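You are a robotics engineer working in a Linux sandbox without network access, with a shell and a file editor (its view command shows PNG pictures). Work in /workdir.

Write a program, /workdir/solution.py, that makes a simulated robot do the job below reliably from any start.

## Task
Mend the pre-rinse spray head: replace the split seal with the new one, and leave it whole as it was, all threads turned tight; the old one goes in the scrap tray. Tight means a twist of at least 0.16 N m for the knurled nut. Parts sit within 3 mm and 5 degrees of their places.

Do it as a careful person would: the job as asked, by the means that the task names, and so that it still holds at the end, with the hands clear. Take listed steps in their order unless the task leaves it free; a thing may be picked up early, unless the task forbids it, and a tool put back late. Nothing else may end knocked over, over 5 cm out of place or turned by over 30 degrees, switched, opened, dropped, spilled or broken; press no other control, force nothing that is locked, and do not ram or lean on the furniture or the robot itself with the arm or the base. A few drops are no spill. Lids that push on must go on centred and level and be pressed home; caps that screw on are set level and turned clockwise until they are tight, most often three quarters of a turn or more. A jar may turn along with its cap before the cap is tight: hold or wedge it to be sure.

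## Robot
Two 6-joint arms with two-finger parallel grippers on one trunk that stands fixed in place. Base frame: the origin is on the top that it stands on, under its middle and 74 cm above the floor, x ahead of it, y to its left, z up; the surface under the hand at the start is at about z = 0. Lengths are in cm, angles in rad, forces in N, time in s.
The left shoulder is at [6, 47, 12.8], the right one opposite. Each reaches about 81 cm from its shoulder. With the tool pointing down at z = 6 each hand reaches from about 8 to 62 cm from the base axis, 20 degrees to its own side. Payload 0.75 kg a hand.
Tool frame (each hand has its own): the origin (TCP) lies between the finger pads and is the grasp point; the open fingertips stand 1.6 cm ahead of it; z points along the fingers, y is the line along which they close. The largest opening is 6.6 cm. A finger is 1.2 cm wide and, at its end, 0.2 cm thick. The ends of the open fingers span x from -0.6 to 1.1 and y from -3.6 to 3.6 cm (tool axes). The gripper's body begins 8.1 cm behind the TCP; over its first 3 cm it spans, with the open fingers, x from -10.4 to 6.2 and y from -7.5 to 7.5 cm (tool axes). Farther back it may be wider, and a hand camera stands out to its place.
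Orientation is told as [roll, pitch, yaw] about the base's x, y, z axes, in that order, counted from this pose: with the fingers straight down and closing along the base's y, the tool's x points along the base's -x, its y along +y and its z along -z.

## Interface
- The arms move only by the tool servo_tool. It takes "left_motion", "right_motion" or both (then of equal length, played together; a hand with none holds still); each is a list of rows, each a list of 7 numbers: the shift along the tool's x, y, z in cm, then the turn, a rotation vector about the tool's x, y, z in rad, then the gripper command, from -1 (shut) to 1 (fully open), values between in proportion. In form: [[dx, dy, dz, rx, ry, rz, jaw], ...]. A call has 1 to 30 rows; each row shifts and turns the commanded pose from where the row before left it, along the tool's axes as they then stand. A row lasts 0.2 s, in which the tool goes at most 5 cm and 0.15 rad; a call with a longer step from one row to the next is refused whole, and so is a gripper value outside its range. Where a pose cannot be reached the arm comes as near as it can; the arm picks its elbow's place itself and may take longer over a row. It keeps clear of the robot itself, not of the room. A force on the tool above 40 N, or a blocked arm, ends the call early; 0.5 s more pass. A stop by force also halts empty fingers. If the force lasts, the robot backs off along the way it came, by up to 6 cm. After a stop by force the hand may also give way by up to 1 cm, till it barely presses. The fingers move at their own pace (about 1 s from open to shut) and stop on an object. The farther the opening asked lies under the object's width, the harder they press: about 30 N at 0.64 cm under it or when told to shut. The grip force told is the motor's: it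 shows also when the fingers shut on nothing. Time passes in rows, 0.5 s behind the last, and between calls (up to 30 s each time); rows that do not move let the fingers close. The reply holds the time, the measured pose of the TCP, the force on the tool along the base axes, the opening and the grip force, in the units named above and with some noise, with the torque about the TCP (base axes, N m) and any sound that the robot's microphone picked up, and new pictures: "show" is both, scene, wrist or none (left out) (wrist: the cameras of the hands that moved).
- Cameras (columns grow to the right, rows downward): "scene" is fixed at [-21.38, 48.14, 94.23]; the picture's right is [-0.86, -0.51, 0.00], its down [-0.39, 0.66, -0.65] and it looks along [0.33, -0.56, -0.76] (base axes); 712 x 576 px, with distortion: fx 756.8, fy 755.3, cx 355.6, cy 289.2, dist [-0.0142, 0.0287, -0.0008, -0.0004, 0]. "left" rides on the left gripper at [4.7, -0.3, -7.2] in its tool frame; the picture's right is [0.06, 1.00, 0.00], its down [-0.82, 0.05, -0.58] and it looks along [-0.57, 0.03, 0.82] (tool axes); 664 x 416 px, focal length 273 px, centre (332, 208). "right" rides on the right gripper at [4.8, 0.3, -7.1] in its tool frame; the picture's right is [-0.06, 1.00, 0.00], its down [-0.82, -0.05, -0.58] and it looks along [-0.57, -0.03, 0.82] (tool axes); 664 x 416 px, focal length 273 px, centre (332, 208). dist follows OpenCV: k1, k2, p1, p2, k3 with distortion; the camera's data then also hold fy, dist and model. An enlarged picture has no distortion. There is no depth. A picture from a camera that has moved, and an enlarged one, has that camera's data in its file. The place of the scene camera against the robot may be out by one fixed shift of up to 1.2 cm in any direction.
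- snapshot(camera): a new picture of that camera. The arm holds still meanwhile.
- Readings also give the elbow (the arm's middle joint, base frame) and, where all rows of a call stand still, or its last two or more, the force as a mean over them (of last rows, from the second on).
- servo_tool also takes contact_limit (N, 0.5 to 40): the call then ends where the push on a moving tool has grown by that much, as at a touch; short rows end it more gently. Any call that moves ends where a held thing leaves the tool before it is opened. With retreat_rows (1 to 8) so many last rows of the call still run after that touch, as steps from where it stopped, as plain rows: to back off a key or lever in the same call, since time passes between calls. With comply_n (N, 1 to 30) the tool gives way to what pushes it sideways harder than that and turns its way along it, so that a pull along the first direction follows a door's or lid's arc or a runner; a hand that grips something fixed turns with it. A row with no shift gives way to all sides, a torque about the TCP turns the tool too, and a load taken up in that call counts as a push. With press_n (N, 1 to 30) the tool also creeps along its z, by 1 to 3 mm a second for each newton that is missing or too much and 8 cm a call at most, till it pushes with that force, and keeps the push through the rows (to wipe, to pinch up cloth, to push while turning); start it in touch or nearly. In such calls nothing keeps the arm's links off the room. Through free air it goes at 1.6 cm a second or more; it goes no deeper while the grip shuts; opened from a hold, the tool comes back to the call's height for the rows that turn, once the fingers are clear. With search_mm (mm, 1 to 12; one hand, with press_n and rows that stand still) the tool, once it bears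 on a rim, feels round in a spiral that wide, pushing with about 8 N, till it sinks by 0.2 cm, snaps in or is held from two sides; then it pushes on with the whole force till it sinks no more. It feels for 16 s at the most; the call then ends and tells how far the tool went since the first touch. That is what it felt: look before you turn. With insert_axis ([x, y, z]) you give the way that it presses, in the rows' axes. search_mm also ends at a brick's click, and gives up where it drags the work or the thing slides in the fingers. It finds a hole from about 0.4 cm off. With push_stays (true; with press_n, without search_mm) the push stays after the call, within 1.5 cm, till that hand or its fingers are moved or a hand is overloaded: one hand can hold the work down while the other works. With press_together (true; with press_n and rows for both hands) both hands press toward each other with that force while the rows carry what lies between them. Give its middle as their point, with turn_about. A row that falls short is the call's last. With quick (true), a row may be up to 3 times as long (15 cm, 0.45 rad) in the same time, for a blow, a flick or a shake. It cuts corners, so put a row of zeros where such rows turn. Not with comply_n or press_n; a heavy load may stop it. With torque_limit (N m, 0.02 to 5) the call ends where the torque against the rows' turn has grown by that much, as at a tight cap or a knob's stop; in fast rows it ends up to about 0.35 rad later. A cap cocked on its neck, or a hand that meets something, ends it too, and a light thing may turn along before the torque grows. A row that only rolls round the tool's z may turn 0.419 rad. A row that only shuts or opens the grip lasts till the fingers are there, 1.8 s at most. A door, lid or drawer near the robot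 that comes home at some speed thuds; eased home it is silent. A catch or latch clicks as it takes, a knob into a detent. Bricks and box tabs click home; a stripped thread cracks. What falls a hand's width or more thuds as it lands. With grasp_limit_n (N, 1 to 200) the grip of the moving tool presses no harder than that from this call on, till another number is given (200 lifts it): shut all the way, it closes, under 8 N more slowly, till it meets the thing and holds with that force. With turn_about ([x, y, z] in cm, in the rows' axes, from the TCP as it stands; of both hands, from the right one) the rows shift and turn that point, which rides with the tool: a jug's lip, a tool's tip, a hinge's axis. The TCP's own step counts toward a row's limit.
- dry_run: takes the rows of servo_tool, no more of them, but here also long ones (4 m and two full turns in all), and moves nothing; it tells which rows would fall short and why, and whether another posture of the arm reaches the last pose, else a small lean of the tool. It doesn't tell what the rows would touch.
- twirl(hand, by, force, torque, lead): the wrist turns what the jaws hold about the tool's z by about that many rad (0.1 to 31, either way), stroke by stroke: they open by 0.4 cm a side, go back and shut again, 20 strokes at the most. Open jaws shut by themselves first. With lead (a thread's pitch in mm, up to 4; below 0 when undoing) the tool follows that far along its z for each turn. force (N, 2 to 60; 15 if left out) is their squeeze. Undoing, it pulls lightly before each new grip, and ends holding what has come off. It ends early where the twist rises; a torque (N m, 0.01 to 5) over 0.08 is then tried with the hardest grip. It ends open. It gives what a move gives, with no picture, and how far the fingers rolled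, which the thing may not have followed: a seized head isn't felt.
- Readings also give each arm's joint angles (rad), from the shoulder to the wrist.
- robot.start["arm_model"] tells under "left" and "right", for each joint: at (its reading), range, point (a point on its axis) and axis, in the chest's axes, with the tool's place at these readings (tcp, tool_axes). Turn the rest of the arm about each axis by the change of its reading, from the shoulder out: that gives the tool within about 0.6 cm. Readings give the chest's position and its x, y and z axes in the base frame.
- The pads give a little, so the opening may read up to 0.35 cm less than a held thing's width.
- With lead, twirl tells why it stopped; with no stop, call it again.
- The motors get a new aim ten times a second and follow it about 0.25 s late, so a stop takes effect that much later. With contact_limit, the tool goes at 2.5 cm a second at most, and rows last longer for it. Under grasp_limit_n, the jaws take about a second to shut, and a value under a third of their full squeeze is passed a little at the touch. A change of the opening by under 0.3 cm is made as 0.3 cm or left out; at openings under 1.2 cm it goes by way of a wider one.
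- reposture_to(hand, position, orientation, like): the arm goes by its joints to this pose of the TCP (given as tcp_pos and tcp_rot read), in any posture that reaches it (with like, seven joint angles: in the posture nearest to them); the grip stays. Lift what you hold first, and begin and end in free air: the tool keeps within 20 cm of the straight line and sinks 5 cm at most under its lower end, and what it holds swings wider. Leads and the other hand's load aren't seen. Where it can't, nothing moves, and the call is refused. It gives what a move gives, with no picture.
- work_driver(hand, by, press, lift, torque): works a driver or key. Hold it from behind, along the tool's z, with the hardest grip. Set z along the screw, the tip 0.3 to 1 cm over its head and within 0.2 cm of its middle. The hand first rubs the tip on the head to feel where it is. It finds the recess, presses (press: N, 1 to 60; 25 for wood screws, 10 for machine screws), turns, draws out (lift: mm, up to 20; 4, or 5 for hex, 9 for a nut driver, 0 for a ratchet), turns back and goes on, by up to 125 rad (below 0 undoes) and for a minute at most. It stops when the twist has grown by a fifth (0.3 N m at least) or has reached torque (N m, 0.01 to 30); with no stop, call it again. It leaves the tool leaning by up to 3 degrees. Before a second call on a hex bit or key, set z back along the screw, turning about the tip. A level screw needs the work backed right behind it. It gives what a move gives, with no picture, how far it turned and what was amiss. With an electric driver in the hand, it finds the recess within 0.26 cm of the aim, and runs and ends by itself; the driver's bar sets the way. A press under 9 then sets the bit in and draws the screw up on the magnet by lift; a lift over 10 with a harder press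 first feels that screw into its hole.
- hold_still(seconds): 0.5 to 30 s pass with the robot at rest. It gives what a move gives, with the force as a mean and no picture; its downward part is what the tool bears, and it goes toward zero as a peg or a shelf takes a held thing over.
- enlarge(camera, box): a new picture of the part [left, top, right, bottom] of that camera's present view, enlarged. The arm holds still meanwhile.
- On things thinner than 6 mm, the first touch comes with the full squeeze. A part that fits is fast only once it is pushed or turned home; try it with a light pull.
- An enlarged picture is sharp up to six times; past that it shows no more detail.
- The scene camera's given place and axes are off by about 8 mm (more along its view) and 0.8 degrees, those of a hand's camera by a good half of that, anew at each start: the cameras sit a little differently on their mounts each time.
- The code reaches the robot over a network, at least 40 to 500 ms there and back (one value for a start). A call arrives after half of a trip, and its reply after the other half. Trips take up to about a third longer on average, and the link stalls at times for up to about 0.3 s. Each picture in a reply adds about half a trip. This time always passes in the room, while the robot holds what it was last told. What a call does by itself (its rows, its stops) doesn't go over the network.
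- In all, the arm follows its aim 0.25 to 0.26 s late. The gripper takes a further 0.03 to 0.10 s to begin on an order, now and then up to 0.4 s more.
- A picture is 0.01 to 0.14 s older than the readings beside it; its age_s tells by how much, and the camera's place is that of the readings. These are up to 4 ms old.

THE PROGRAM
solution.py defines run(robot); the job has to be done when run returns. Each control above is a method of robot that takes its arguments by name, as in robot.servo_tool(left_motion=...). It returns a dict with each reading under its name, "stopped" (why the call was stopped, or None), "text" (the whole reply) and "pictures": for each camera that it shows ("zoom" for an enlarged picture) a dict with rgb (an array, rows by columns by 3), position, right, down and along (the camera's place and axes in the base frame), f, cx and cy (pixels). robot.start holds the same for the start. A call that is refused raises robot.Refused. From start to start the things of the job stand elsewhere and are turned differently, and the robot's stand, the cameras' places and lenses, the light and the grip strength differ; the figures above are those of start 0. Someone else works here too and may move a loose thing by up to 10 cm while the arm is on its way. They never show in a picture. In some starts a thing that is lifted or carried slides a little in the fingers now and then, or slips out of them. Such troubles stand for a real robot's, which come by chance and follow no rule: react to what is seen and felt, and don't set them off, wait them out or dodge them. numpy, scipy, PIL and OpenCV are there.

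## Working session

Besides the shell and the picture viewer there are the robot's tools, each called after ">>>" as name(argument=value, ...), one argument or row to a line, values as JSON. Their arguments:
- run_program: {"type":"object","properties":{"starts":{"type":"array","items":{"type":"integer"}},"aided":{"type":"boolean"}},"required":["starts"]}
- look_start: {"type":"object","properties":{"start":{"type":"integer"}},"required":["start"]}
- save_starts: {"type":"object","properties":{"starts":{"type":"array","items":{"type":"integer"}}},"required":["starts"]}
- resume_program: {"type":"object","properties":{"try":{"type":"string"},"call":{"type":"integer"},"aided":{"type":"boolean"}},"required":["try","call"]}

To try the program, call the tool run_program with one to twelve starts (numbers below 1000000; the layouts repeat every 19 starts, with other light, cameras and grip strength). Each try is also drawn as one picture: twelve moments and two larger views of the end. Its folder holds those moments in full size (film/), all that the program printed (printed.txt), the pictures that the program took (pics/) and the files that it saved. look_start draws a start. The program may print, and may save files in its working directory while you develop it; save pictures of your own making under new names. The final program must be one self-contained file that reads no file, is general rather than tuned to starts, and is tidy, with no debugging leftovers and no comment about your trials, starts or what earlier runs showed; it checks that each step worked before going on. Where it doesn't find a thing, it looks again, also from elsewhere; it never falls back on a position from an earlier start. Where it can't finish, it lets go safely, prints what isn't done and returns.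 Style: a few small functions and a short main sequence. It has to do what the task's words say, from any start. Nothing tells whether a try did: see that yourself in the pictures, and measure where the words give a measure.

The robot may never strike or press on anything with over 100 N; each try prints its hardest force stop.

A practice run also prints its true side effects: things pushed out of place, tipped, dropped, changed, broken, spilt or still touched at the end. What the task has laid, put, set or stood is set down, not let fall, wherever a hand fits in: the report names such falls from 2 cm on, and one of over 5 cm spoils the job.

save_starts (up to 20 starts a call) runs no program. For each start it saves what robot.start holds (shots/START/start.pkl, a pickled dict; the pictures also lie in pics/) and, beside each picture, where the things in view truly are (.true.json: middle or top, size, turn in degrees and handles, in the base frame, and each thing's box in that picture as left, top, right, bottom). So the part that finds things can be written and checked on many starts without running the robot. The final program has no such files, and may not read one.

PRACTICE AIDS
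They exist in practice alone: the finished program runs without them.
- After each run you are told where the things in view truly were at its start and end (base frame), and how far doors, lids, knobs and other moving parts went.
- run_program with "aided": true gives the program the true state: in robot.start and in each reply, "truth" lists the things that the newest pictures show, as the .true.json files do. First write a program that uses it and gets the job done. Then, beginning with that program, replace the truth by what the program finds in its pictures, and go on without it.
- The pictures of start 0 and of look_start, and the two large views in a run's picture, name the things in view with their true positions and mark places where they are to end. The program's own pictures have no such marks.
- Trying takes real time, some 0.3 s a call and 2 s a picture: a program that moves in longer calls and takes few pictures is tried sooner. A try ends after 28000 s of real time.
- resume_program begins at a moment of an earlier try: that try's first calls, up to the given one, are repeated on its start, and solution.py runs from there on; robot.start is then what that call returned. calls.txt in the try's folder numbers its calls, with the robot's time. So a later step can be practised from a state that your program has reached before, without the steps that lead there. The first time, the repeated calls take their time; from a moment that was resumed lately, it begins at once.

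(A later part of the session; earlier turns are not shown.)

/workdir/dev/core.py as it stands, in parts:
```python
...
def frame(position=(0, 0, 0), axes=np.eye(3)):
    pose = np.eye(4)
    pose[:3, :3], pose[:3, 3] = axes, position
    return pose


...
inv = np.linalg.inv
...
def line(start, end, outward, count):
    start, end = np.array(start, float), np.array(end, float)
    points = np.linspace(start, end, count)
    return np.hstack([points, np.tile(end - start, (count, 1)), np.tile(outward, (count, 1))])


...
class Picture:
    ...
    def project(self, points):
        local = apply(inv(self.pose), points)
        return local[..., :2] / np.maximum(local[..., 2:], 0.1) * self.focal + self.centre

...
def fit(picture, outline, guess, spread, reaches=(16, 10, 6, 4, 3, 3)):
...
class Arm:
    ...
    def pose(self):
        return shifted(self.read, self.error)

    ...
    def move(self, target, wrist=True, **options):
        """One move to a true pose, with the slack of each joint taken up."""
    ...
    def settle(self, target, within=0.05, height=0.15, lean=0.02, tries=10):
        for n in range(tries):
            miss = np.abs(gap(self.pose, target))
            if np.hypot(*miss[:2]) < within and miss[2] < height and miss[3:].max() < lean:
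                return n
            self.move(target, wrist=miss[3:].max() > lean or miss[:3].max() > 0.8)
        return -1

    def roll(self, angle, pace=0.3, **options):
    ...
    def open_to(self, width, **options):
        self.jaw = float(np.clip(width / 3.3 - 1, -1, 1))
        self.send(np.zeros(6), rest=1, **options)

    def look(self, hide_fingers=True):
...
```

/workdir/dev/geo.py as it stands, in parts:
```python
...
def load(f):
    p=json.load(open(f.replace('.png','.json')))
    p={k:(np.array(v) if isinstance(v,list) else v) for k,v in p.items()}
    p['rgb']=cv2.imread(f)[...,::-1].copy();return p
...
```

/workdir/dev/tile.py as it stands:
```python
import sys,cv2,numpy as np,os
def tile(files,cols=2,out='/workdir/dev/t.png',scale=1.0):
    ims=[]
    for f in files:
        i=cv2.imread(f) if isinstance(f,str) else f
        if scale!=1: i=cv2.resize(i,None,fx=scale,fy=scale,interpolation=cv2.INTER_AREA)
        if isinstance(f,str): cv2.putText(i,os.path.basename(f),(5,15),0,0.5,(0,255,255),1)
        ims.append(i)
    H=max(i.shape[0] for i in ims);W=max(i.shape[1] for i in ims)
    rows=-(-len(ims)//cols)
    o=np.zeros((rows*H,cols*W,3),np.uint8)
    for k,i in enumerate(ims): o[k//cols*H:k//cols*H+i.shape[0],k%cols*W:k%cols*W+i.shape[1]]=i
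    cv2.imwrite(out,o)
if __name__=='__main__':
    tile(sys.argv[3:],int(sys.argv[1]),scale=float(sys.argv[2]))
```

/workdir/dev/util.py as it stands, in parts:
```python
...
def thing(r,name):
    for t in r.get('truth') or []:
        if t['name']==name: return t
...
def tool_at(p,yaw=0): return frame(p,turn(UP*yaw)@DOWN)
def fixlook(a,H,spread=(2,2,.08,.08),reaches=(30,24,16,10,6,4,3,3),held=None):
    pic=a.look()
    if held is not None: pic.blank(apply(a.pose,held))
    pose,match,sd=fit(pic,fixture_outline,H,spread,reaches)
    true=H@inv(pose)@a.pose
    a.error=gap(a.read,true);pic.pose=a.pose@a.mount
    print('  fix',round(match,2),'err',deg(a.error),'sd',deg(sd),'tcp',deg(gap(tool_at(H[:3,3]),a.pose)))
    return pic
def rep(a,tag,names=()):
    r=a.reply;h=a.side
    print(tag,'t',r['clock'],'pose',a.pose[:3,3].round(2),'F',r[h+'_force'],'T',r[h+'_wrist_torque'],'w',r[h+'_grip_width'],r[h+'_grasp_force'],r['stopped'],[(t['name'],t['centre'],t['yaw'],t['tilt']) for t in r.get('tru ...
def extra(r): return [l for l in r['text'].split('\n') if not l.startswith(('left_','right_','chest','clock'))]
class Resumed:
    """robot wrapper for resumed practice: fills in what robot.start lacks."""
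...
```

```bash
cd /workdir/runs/015_start18/pics; python3 /workdir/dev/tile.py 3 0.62 202_zoom.png 244_zoom.png 283_zoom.png 323_zoom.png 326_zoom.png 330_zoom.png; python3 -c "
import cv2
for f in '202_zoom.png 330_zoom.png'.split(): print(cv2.imread(f).shape)"
```

```text
(416, 664, 3)
(577, 712, 3)
```

View /workdir/dev/t.png

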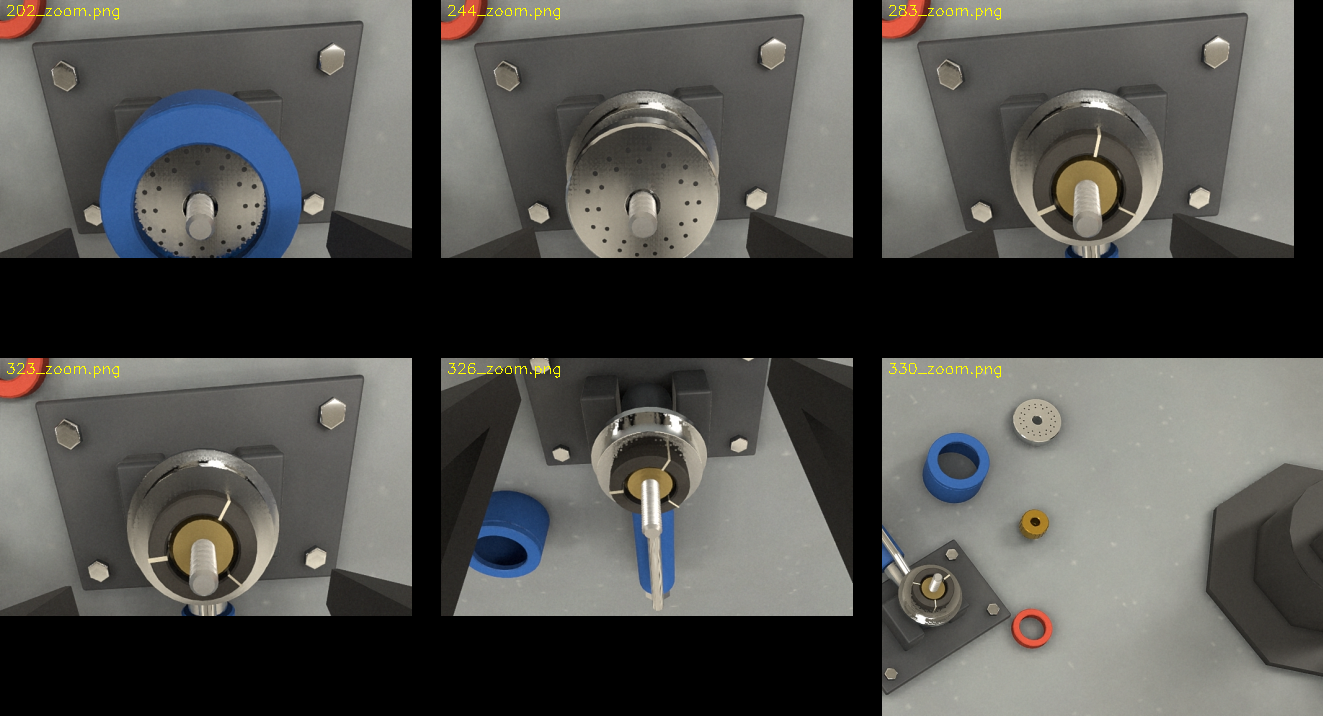

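```bash
cd /workdir/runs/015_start18/pics; python3 - <<E
import sys;sys.path.insert(0,'/workdir')
from dev.tile import tile
import cv2
fs=['288','290','292','293','294','295']
tile([cv2.resize(cv2.imread(f+'_right.png')[20:300,170:490],None,fx=1.3,fy=1.3,interpolation=cv2.INTER_CUBIC) for f in fs],3)
E
```

```text
(no output)
```

View /workdir/dev/t.png

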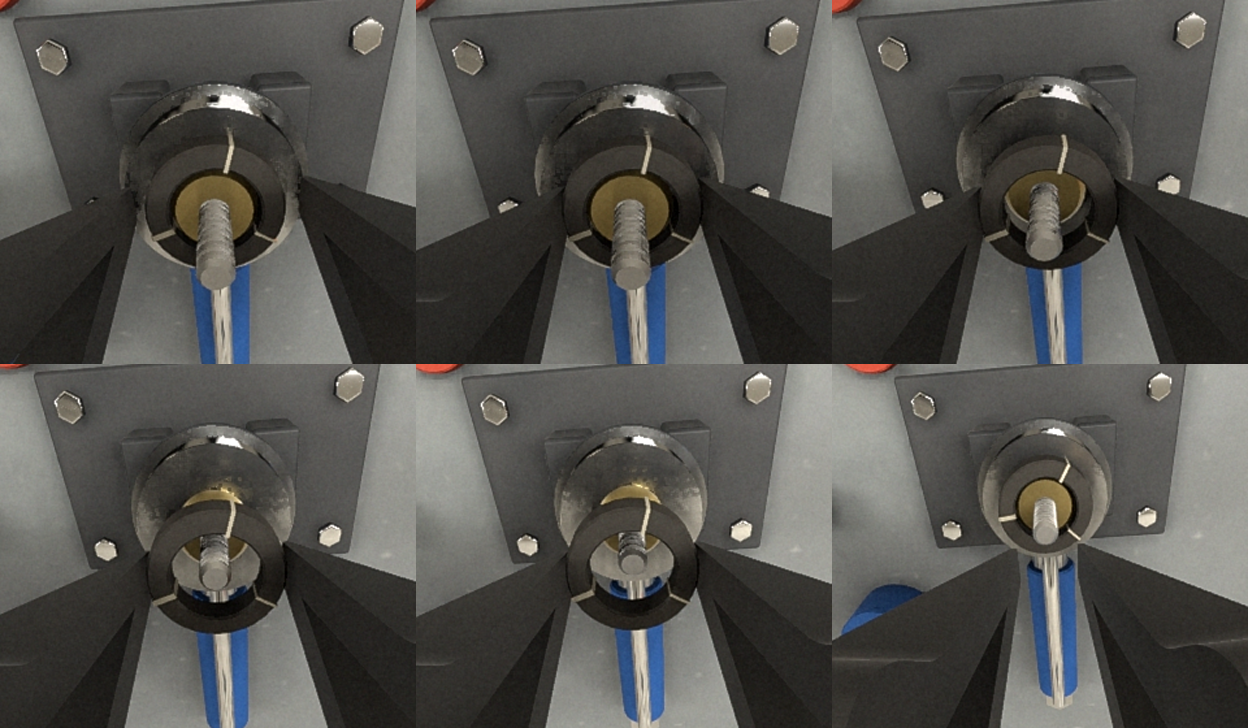

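```bash
cd /workdir/runs/015_start18/pics; python3 - <<E
import sys;sys.path.insert(0,'/workdir')
from dev.tile import tile
import cv2
fs=['175','179','191','193','218','222','234','236','257','261','273','275']
def c(f):
    i=cv2.imread(f+'_right.png')[0:330,130:530].copy();cv2.putText(i,f,(5,15),0,.5,(0,255,255),1);return i
tile([c(f) for f in fs],4,scale=0.9)
E
```

```text
(no output)
```

View /workdir/dev/t.png

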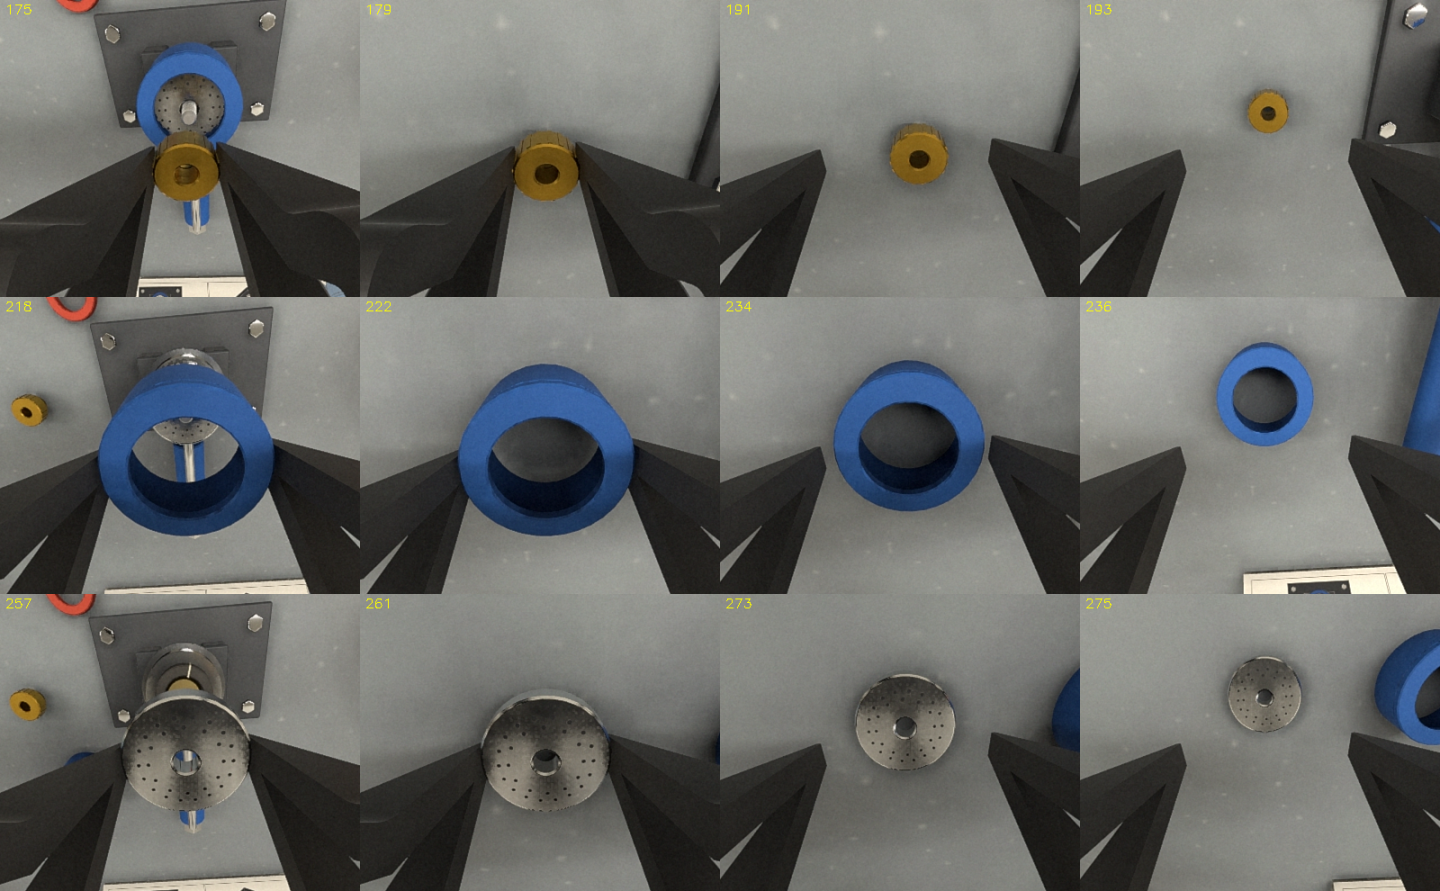

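```bash
cd /workdir; cat > dev/m1.py <<'E'
import sys;sys.path.insert(0,'/workdir')
from dev.core import *
from dev.geo import load
from dev.tile import tile
np.set_printoptions(precision=3,suppress=True,linewidth=200)
D='/workdir/runs/015_start18/pics/'
H=frame([22.5,-13,0])
def cam(f):
    p=Picture(load(D+f));pose,m,sd=fit(p,fixture_outline,H,(2,2,.08,.08),(30,24,16,10,6,4,3,3));print(f,m);return H@inv(pose)@p.pose,p.pose
def rect(f,base,z,half=3.2,s=60):
    true,read=cam(base);p=Picture(load(D+f));p.pose=true@inv(read)@p.pose
    g=np.arange(-half,half,1/s);X,Y=np.meshgrid(g,g)
    px=p.project(np.stack([22.5+Y,-13-X,0*X+z],-1)).astype(np.float32)
    im=cv2.remap(p.rgb[...,::-1],px[...,0],px[...,1],cv2.INTER_CUBIC)
    for k in np.arange(-3,3.1,.5):
        u=int((k+half)*s);c=int(half*s);L=8 if k%1==0 else 4
        cv2.line(im,(u,c-L),(u,c+L),(0,255,0),1);cv2.line(im,(c-L,u),(c+L,u),(0,255,0),1)
    cv2.putText(im,f'{f} z={z}',(5,15),0,.5,(0,255,255),1)
    return im
tile([rect('244_zoom.png','243_right.png',8.9),rect('283_zoom.png','282_right.png',7.9),rect('283_zoom.png','282_right.png',10.3),rect('283_zoom.png','282_right.png',7.0)],4,scale=.95)
E
python3 dev/m1.py
```

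```text
243_right.png 0.9659090909090909
282_right.png 0.9772727272727273
282_right.png 0.9772727272727273
282_right.png 0.9772727272727273
```

View /workdir/dev/t.png

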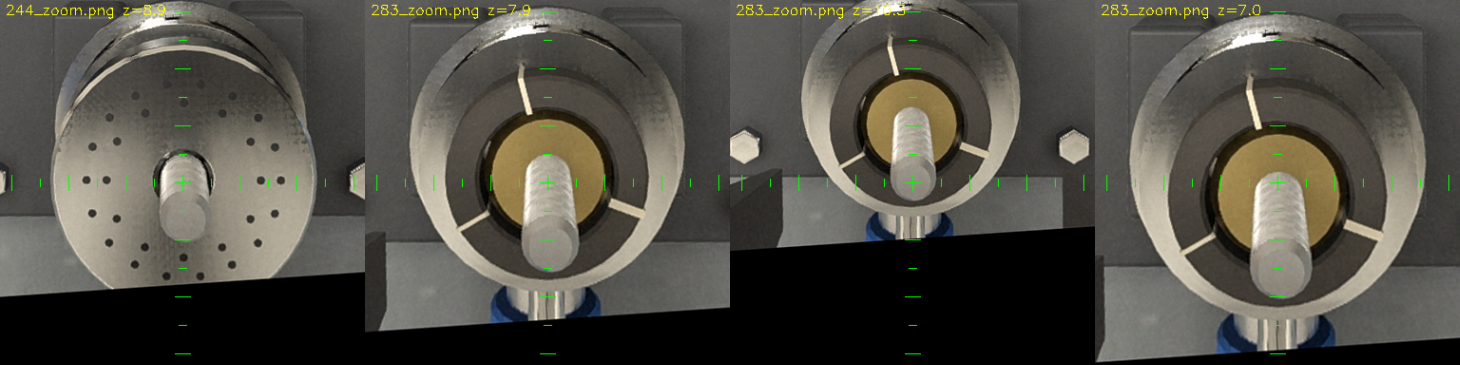

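```bash
cd /workdir; python3 - <<'E'
import json,glob,collections,cv2,numpy as np
s=collections.defaultdict(set)
for f in glob.glob('shots/*/pics/*.true.json')+glob.glob('shots/*/*.true.json'):
    d=json.load(open(f));d=d if isinstance(d,list) else d.get('things',d)
    for t in d: s[t['name']].add(tuple(t['size']))
for k,v in s.items(): print(k,sorted(v)[:4],len(v))
for n in range(19):
    f=glob.glob(f'shots/{n}/**/*right.png',recursive=True)[0];i=cv2.imread(f)[...,::-1];print(n,np.median(i[:200].reshape(-1,3),0),end='; ')
E
cat dev/core.py dev/util.py > solution.py; cat >> solution.py <<'E'
def run(robot):
    robot=Resumed(robot,18)
    c=np.array([22.5,-13,0]);H=frame(c)
    a=Arm(robot,'right');h=a.side;a.jaw=-1;N=['knurled nut']
    a.mount=frame([4.776,0.091,-7.05],Rotation.from_matrix(np.array([[-0.059,0.998,-0.003],[-0.823,-0.05,-0.566],[-0.565,-0.032,0.824]]).T).as_matrix())
    fixlook(a,H)
    a.settle(tool_at(c+[0,0,13.6]),.05,.2);fixlook(a,H,reaches=(10,6,4,3,3));rep(a,'above',N)
    t=np.array(thing(a.reply,N[0])['centre']);off=a.pose[:3,3]-t;print('off',off)
    xy=c+[off[0],off[1],0]
    for z in (13,12.7,12.5,12.3,12.1):
        a.settle(tool_at(xy+[0,0,z]),.05,.12,tries=3);a.look();rep(a,'down %.1f'%z,N)
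    rise=.8
    for k in range(22):
        r=a.roll(2.6 if k else 1.3,torque_limit=.12);a.look();rep(a,'turn %d %.2f'%(k,r),N)
        if a.reply['stopped'] or r<1: print(extra(a.reply));break
        a.open_to(3.7);a.roll(-2.6,pace=.4)
        rise-=.125*2.6/6.28
        a.settle(tool_at(c+[0,0,11.5+rise],1.3),.08,.15,.05,4)
        a.open_to(0)
    for k in range(3):
        a.open_to(3.7);a.roll(-1,pace=.4);a.open_to(0)
        for j in range(8):
            r=a.roll(.1);print('   ',round(r,3),a.reply[h+'_wrist_torque'],extra(a.reply)[:2],end='\n')
        a.look();rep(a,'more',N)
    a.open_to(3.7);a.move(tool_at(c+[0,0,20]));a.look()
E
```

```text
new seal [(3.6, 3.6, 0.9)] 1
spray face [(4.7, 4.7, 1.0)] 1
bumper ring [(5.8, 5.8, 3.4)] 1
knurled nut [(2.5, 2.5, 2.1)] 1
spray scrap [(12.4, 9.4)] 1
leaflet [(42.0, 19.3, 26.5)] 1
scrap tray [(13.0, 10.0, 2.5)] 1
tap spares box [(20.0, 13.0, 10.0)] 1
0 [167. 164. 151.]; 1 [118. 118. 115.]; 2 [119. 116. 105.]; 3 [133. 132. 125.]; 4 [110. 107. 102.]; 5 [121. 119. 116.]; 6 [121. 121. 121.]; 7 [118. 117. 111.]; 8 [144. 146. 143.]; 9 [122. 127. 124.]; 10 [133. 134. 129.]; 11 [127. 134. 139.]; 12 [145. 156. 163.]; 13 [138. 139. 130.]; 14 [170. 164. 153.]; 15 [110. 108. 102.]; 16 [156. 156. 155.]; 17 [126. 119. 120.]; 18 [128. 128. 123.]; 
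```

>>> resume_program(
  try="014_start18",
  call=138,
  aided=true,
)

```text
start 18: the program ran to its end; ended at 454 s after 178 calls; force stops 0; side effects: none; picture: runs/016_start18/film.png
truly, at the start (base frame, cm): new seal middle [16.0, -20.8, 0.5], turned 78.0 degrees; spray face middle [22.5, -13.0, 8.4], turned -90.0 degrees; bumper ring middle [22.5, -13.0, 7.7], turned -90.0 degrees; knurled nut middle [22.5, -13.0, 9.9], turned -90.0 degrees; spray scrap top [20.6, 10.9, 0.4], turned -56.0 degrees; leaflet middle [62.2, -6.6, 13.3], turned -89.0 degrees
truly, at the end (base frame, cm): new seal middle [16.0, -20.8, 0.5], turned 78.0 degrees; spray face middle [22.5, -13.0, 8.4], turned -99.0 degrees; bumper ring middle [22.5, -13.0, 7.7], turned -87.0 degrees; knurled nut middle [22.5, -13.0, 9.9], turned -85.0 degrees; spray scrap top [20.6, 10.9, 0.4], turned -56.0 degrees; scrap tray middle [20.6, 10.9, 1.3], turned -56.0 degrees; leaflet middle [62.2, -6.6, 13.3], turned -89.0 degrees
05, 0.16, 0.41] ["right joints allow a turn about the tool's z of: [2.967, -3.142]"]
    0.1 [-0.06, 0.07, 0.46] ["right joints allow a turn about the tool's z of: [2.793, -3.142]"]
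    0.103 [-0.21, 0.09, 0.34] ["right joints allow a turn about the tool's z of: [2.618, -3.316]"]
    0.113 [-0.1, 0.07, 0.21] ["right joints allow a turn about the tool's z of: [2.618, -3.316]"]
    0.105 [0.08, -0.03, 0.17] ["right joints allow a turn about the tool's z of: [2.443, -3.491]"]
more t 425.6 pose [ 22.49 -12.92  11.62] F [-0.1, -0.9, -0.2] T [0.22, 0.01, 0.13] w 2.38 33.1 None [('knurled nut', [22.5, -13.0, 9.9], -77.0, 0)]
    0.079 [0.03, -0.05, 0.27] ["right joints allow a turn about the tool's z of: [3.316, -2.618]"]
    0.083 [0.12, -0.04, 0.43] ["right joints allow a turn about the tool's z of: [3.316, -2.618]"]
    0.105 [-0.11, -0.25, 0.32] ["right joints allow a turn about the tool's z of: [3.142, -2.793]"]
    0.107 [-0.04, 0.02, 0.28] ["right joints allow a turn about the tool's z of: [3.142, -2.967]"]
    0.101 [-0.23, -0.1, 0.2] ["right joints allow a turn about the tool's z of: [2.967, -2.967]"]
    0.114 [0.04, -0.07, 0.14] ["right joints allow a turn about the tool's z of: [2.967, -3.142]"]
    0.076 [0.15, -0.22, 0.35] ["right joints allow a turn about the tool's z of: [2.793, -3.142]"]
    0.098 [0.23, -0.15, 0.46] ["right joints allow a turn about the tool's z of: [2.618, -3.316]"]
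more t 437.8 pose [ 22.36 -13.04  11.61] F [0.8, 3.9, 5.9] T [-0.48, -0.13, 0.3] w 2.35 32.6 None [('knurled nut', [22.5, -13.0, 9.9], -81.0, 0)]
    0.068 [-0.05, -0.17, 0.31] ["right joints allow a turn about the tool's z of: [3.665, -2.443]"]
    0.109 [0.14, -0.08, 0.19] ["right joints allow a turn about the tool's z of: [3.491, -2.443]"]
    0.109 [0.09, -0.09, 0.1] ["right joints allow a turn about the tool's z of: [3.316, -2.618]"]
    0.085 [-0.03, 0.0, 0.3] ["right joints allow a turn about the tool's z of: [3.316, -2.618]"]
    0.085 [0.16, -0.35, 0.54] ["right joints allow a turn about the tool's z of: [3.142, -2.793]"]
    0.097 [0.1, -0.14, 0.53] ["right joints allow a turn about the tool's z of: [3.142, -2.967]"]
    0.1 [0.24, -0.22, 0.49] ["right joints allow a turn about the tool's z of: [2.967, -2.967]"]
    0.113 [0.27, -0.22, 0.35] ["right joints allow a turn about the tool's z of: [2.967, -3.142]"]
more t 449.6 pose [ 22.21 -13.28  11.62] F [-5.6, -8.9, 3.4] T [-0.13, -0.04, 0.25] w 2.35 33.3 None [('knurled nut', [22.5, -13.0, 9.9], -85.0, 0)]
```

```bash
cd /workdir; dev/pr 18 190 | grep -v "^    0" | sed 's/knurled nut//' | head -50; dev/pr 18 40 | grep "^    0" | head -8
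```

```text
/workdir/runs/016_start18
  fix 0.8 err [ 0.17 -0.13  0.28 -1.09 -1.59  0.68] sd [0.01 0.02 0.03 0.55 0.33 0.14] tcp [ 0.07 -0.   15.82 -2.46 -3.48 -0.72]
  fix 0.97 err [ 0.14 -0.11  0.22 -1.07 -1.52  1.02] sd [0.01 0.01 0.02 0.32 0.28 0.1 ] tcp [-0.03  0.06 13.5  -0.16  0.09  0.49]
above t 234.4 pose [ 22.47 -12.94  13.5 ] F [-5.1, -8.5, -2.9] T [0.26, -0.13, -0.06] w 2.38 33.2 None [('', [22.6, -12.9, 11.7], -2.0, 1)]
off [-0.126 -0.044  1.798]
down 13.0 t 238.0 pose [ 22.36 -12.98  12.83] F [5.5, 8.1, 2.0] T [-0.16, 0.1, -0.01] w 2.38 33.2 None [('', [22.5, -13.0, 11.1], -2.0, 2)]
down 12.7 t 241.8 pose [ 22.32 -13.07  12.67] F [7.7, 14.6, -3.4] T [0.02, -0.12, 0.0] w 2.38 32.9 None [('', [22.5, -13.1, 10.9], -2.0, 0)]
down 12.5 t 245.4 pose [ 22.34 -13.06  12.64] F [-2.2, -1.2, 2.1] T [-0.04, -0.01, 0.04] w 2.38 32.4 None [('', [22.5, -13.0, 10.9], -2.0, 1)]
down 12.3 t 249.0 pose [ 22.39 -13.05  12.45] F [-3.1, -6.3, 7.6] T [0.02, -0.07, 0.03] w 2.38 32.5 None [('', [22.5, -13.0, 10.7], -2.0, 1)]
down 12.1 t 252.6 pose [ 22.41 -12.98  12.37] F [-6.1, -13.8, 18.1] T [0.24, -0.04, -0.01] w 2.38 33.0 None [('', [22.5, -13.0, 10.7], -2.0, 0)]
turn 0 1.29 t 255.6 pose [ 22.38 -13.    12.28] F [-3.5, -7.6, 21.4] T [-0.06, -0.15, 0.07] w 2.38 32.6 None [('', [22.5, -13.0, 10.7], -77.0, 0)]
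turn 1 2.59 t 267.5 pose [ 22.4  -13.1   12.27] F [2.0, 7.2, -0.3] T [-0.22, -0.02, 0.08] w 2.38 32.7 None [('', [22.5, -13.0, 10.6], 134.0, 0)]
turn 2 2.58 t 280.5 pose [ 22.41 -13.11  12.  ] F [3.0, 4.6, 2.1] T [-0.2, 0.22, 0.05] w 2.38 33.3 None [('', [22.5, -13.0, 10.6], -16.0, 0)]
turn 3 2.59 t 289.6 pose [ 22.37 -13.02  12.  ] F [1.4, 6.1, 0.7] T [-0.16, -0.06, 0.06] w 2.38 32.9 None [('', [22.5, -13.0, 10.5], -165.0, 0)]
turn 4 2.59 t 300.4 pose [ 22.39 -13.07  12.14] F [-1.5, -4.1, 1.3] T [-0.07, -0.03, 0.0] w 2.38 32.9 None [('', [22.5, -13.0, 10.5], 46.0, 0)]
turn 5 2.59 t 308.8 pose [ 22.4  -13.12  12.16] F [-2.8, -6.2, 0.6] T [-0.02, -0.2, 0.1] w 2.38 33.1 None [('', [22.5, -13.0, 10.4], -102.0, 0)]
turn 6 2.59 t 321.2 pose [ 22.38 -13.    11.75] F [-0.2, 0.1, 4.8] T [-0.03, -0.06, 0.02] w 2.38 32.6 None [('', [22.5, -13.0, 10.4], 109.0, 0)]
turn 7 2.59 t 332.0 pose [ 22.42 -13.12  11.91] F [-2.8, -5.7, 0.3] T [-0.03, 0.05, 0.03] w 2.41 32.7 None [('', [22.5, -13.0, 10.3], -41.0, 0)]
turn 8 2.59 t 343.7 pose [ 22.37 -13.    11.8 ] F [-4.0, -2.3, -0.4] T [0.16, -0.07, 0.0] w 2.38 32.6 None [('', [22.5, -13.0, 10.3], 171.0, 0)]
turn 9 2.59 t 354.4 pose [ 22.39 -13.09  11.83] F [3.7, 5.5, 1.4] T [-0.15, 0.19, 0.05] w 2.38 33.2 None [('', [22.5, -13.0, 10.2], 23.0, 0)]
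turn 10 2.59 t 364.4 pose [ 22.39 -13.11  11.86] F [-3.2, -5.4, 3.3] T [-0.04, 0.03, 0.03] w 2.38 32.9 None [('', [22.5, -13.0, 10.2], -124.0, 0)]
turn 11 2.59 t 374.2 pose [ 22.42 -13.13  11.66] F [-2.0, -5.3, 5.1] T [0.17, -0.22, 0.04] w 2.35 33.1 None [('', [22.5, -13.0, 10.1], 90.0, 0)]
turn 12 2.59 t 383.9 pose [ 22.37 -12.99  11.53] F [-2.7, -2.3, 1.2] T [0.19, -0.34, 0.06] w 2.35 32.9 None [('', [22.5, -13.0, 10.0], -58.0, 0)]
turn 13 2.58 t 393.9 pose [ 22.4  -13.04  11.55] F [-5.3, -11.9, 0.3] T [0.32, -0.08, 0.04] w 2.35 33.0 None [('', [22.5, -13.0, 10.0], 152.0, 0)]
turn 14 2.59 t 404.0 pose [ 22.41 -13.03  11.46] F [-2.9, -1.7, -0.1] T [0.17, -0.2, 0.08] w 2.35 33.1 None [('', [22.5, -13.0, 9.9], 3.0, 0)]
turn 15 0.93 t 413.7 pose [ 22.5  -12.96  11.6 ] F [-0.7, -0.5, -0.5] T [0.2, -0.1, -0.15] w 2.35 32.5 None [('', [22.5, -13.0, 9.9], -51.0, 0)]
["right joints allow a turn about the tool's z of: [2.269, -3.665]"]
more t 425.6 pose [ 22.49 -12.92  11.62] F [-0.1, -0.9, -0.2] T [0.22, 0.01, 0.13] w 2.38 33.1 None [('', [22.5, -13.0, 9.9], -77.0, 0)]
more t 437.8 pose [ 22.36 -13.04  11.61] F [0.8, 3.9, 5.9] T [-0.48, -0.13, 0.3] w 2.35 32.6 None [('', [22.5, -13.0, 9.9], -81.0, 0)]
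more t 449.6 pose [ 22.21 -13.28  11.62] F [-5.6, -8.9, 3.4] T [-0.13, -0.04, 0.25] w 2.35 33.3 None [('', [22.5, -13.0, 9.9], -85.0, 0)]
    0.073 [0.12, 0.07, 0.21] ["right joi
    0.096 [-0.02, 0.17, 0.31] ["right jo
    0.096 [0.2, 0.05, 0.3] ["right joint
    0.094 [-0.05, 0.16, 0.41] ["right jo
    0.1 [-0.06, 0.07, 0.46] ["right join
    0.103 [-0.21, 0.09, 0.34] ["right jo
    0.113 [-0.1, 0.07, 0.21] ["right joi
    0.105 [0.08, -0.03, 0.17] ["right jo
```

```bash
cd /workdir; ls shots/0 shots/0/pics; cat > dev/shots.py <<'E'
import json,glob,pickle,numpy as np
def start(n): return pickle.load(open(f'/workdir/shots/{n}/start.pkl','rb'))
def truth(n):
    o={}
    for f in glob.glob(f'/workdir/shots/{n}/**/*.true.json',recursive=True):
        d=json.load(open(f));d=d if isinstance(d,list) else d.get('things',d)
        for t in d:o[t['name']]=t
    return o
E
python3 - <<'E'
from dev.shots import *
for n in range(19):
    t=truth(n);s=start(n)
    f=lambda k:(f"({t[k]['centre'][0]:5.1f},{t[k]['centre'][1]:5.1f})" if k in t else '     -       ')
    L=t.get('leaflet',{})
    print(f'{n:2d} head',f('bumper ring'),'seal',f('new seal'),'tray',f('scrap tray'),'leaf',f('leaflet'),L.get('yaw'),'box',f('tap spares box'),'L',np.round(s['left_tcp_pos']),'R',np.round(s['right_tcp_pos']),np.abs(s['right_tcp_rot']).max().round(2),['dist' in s['pictures'][c] for c in('left','right')][0])
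E
ls runs/*/pics/*zoom* | head -20; ls pics | head -20
```

```text
shots/0:
pics
start.pkl

shots/0/pics:
000_left.json
000_left.png
000_left.true.json
000_right.json
000_right.png
000_right.true.json
000_scene.json
000_scene.png
000_scene.true.json
 0 head ( 17.5, -8.0) seal (  6.5,-14.9) tray      -        leaf ( 53.6, -8.1) -86.0 box ( 56.5,-54.0) L [40. 47. 30.] R [ 29. -30.  30.] 0.01 False
 1 head ( 12.5,  7.0) seal ( 10.2,-14.7) tray (  3.6, 24.9) leaf ( 45.2, 11.0) -106.0 box ( 51.5,-39.0) L [29. 30. 34.] R [ 30. -47.  33.] 0.01 False
 2 head ( 12.5, -8.0) seal ( 14.7,-24.7) tray      -        leaf      -        None box ( 51.5,-54.0) L [40. 47. 26.] R [ 40. -45.  26.] 0.01 False
 3 head ( 17.5, -3.0) seal ( 25.4, -6.5) tray ( 13.7, 11.6) leaf ( 46.2, -8.4) -75.0 box      -        L [33. 13. 26.] R [ 33. -13.  26.] 0.01 False
 4 head ( 22.5,  7.0) seal ( 30.7,-15.0) tray ( 27.4, 20.9) leaf ( 55.2, -4.3) -99.0 box      -        L [31. 17. 29.] R [29. -5. 26.] 0.01 False
 5 head ( 12.5, -8.0) seal ( 11.9,-28.9) tray      -        leaf      -        None box ( 51.5,-54.0) L [30. 47. 33.] R [ 25. -38.  36.] 0.0 False
 6 head ( 12.5,  2.0) seal (  5.5,-11.7) tray (  6.4, 22.8) leaf ( 44.4, -4.4) -80.0 box ( 51.5,-44.0) L [28. 22. 33.] R [ 30. -47.  33.] 0.01 False
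 7 head ( 22.5,  2.0) seal ( 10.6,-21.4) tray ( 14.6, 22.5) leaf ( 57.9, -2.9) -96.0 box      -        L [30. 19. 30.] R [ 33. -13.  26.] 0.01 False
 8 head ( 27.5, -8.0) seal ( 29.5,-17.4) tray ( 35.7, 22.9) leaf ( 66.7,  0.0) -93.0 box      -        L [34. 10. 26.] R [ 31. -18.  26.] 0.01 False
 9 head ( 27.5, -3.0) seal ( 30.3,-14.0) tray ( 18.2, 11.6) leaf ( 58.4,  5.7) -102.0 box      -        L [33. 12. 26.] R [ 32. -15.  26.] 0.01 False
10 head ( 22.5,-13.0) seal ( 15.8,-15.7) tray      -        leaf ( 48.2, -1.4) -72.0 box ( 61.5,-59.0) L [40. 47. 26.] R [ 34. -35.  26.] 0.01 False
11 head ( 12.5, -3.0) seal ( 23.6,-19.6) tray (  7.9, 26.0) leaf ( 51.1, -8.9) -92.0 box      -        L [33. 13. 26.] R [ 26. -13.  30.] 0.01 False
12 head ( 27.5,-13.0) seal ( 20.1,-10.7) tray ( 24.1, 15.1) leaf ( 60.9, -7.3) -96.0 box      -        L [34.  9. 26.] R [ 33. -25.  26.] 0.01 False
13 head ( 32.5, -8.0) seal ( 13.5,-11.2) tray ( 22.9,  5.4) leaf ( 59.5,-14.4) -107.0 box      -        L [35.  6. 26.] R [ 30. -19.  26.] 0.01 False
14 head ( 22.5,  2.0) seal ( 12.6, -9.2) tray ( 19.7, 31.0) leaf ( 56.7,  3.6) -87.0 box ( 61.5,-44.0) L [34. 34. 26.] R [ 30. -47.  33.] 0.01 False
15 head ( 17.5, -8.0) seal ( 12.0,-19.2) tray ( 24.5,  8.8) leaf ( 52.5,-15.8) -105.0 box      -        L [29.  4. 26.] R [ 31. -28.  33.] 0.01 False
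16 head ( 22.5,  2.0) seal ( 33.6,  8.1) tray ( 10.4, 15.5) leaf ( 59.7, 12.5) -97.0 box      -        L [30. 29. 33.] R [29. -5. 29.] 0.01 False
17 head ( 12.5,  7.0) seal (  7.6,-13.5) tray ( 11.9, 25.7) leaf ( 44.4, 13.4) -104.0 box ( 51.5,-39.0) L [28. 39. 30.] R [ 30. -47.  33.] 0.01 False
18 head ( 22.5,-13.0) seal ( 16.0,-20.8) tray      -        leaf ( 62.2, -6.6) -89.0 box      -        L [30. 47. 31.] R [ 32. -27.  32.] 0.0 False
runs/003_start2/pics/001_zoom.json
runs/003_start2/pics/001_zoom.png
runs/003_start2/pics/002_zoom.json
runs/003_start2/pics/002_zoom.png
runs/003_start2/pics/003_zoom.json
runs/003_start2/pics/003_zoom.png
runs/003_start2/pics/004_zoom.json
runs/003_start2/pics/004_zoom.png
runs/003_start2/pics/005_zoom.json
runs/003_start2/pics/005_zoom.png
runs/004_start18/pics/064_zoom.json
runs/004_start18/pics/064_zoom.png
runs/005_start18/pics/016_zoom.json
runs/005_start18/pics/016_zoom.png
runs/005_start18/pics/022_zoom.json
runs/005_start18/pics/022_zoom.png
runs/005_start18/pics/028_zoom.json
runs/005_start18/pics/028_zoom.png
runs/005_start18/pics/034_zoom.json
runs/005_start18/pics/034_zoom.png
```

```bash
cd /workdir; python3 dev/tile.py 3 0.62 shots/0/pics/000_scene.png shots/2/pics/000_scene.png shots/10/pics/000_scene.png shots/1/pics/000_scene.png shots/3/pics/000_scene.png shots/17/pics/000_scene.png
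```

```text
(no output)
```

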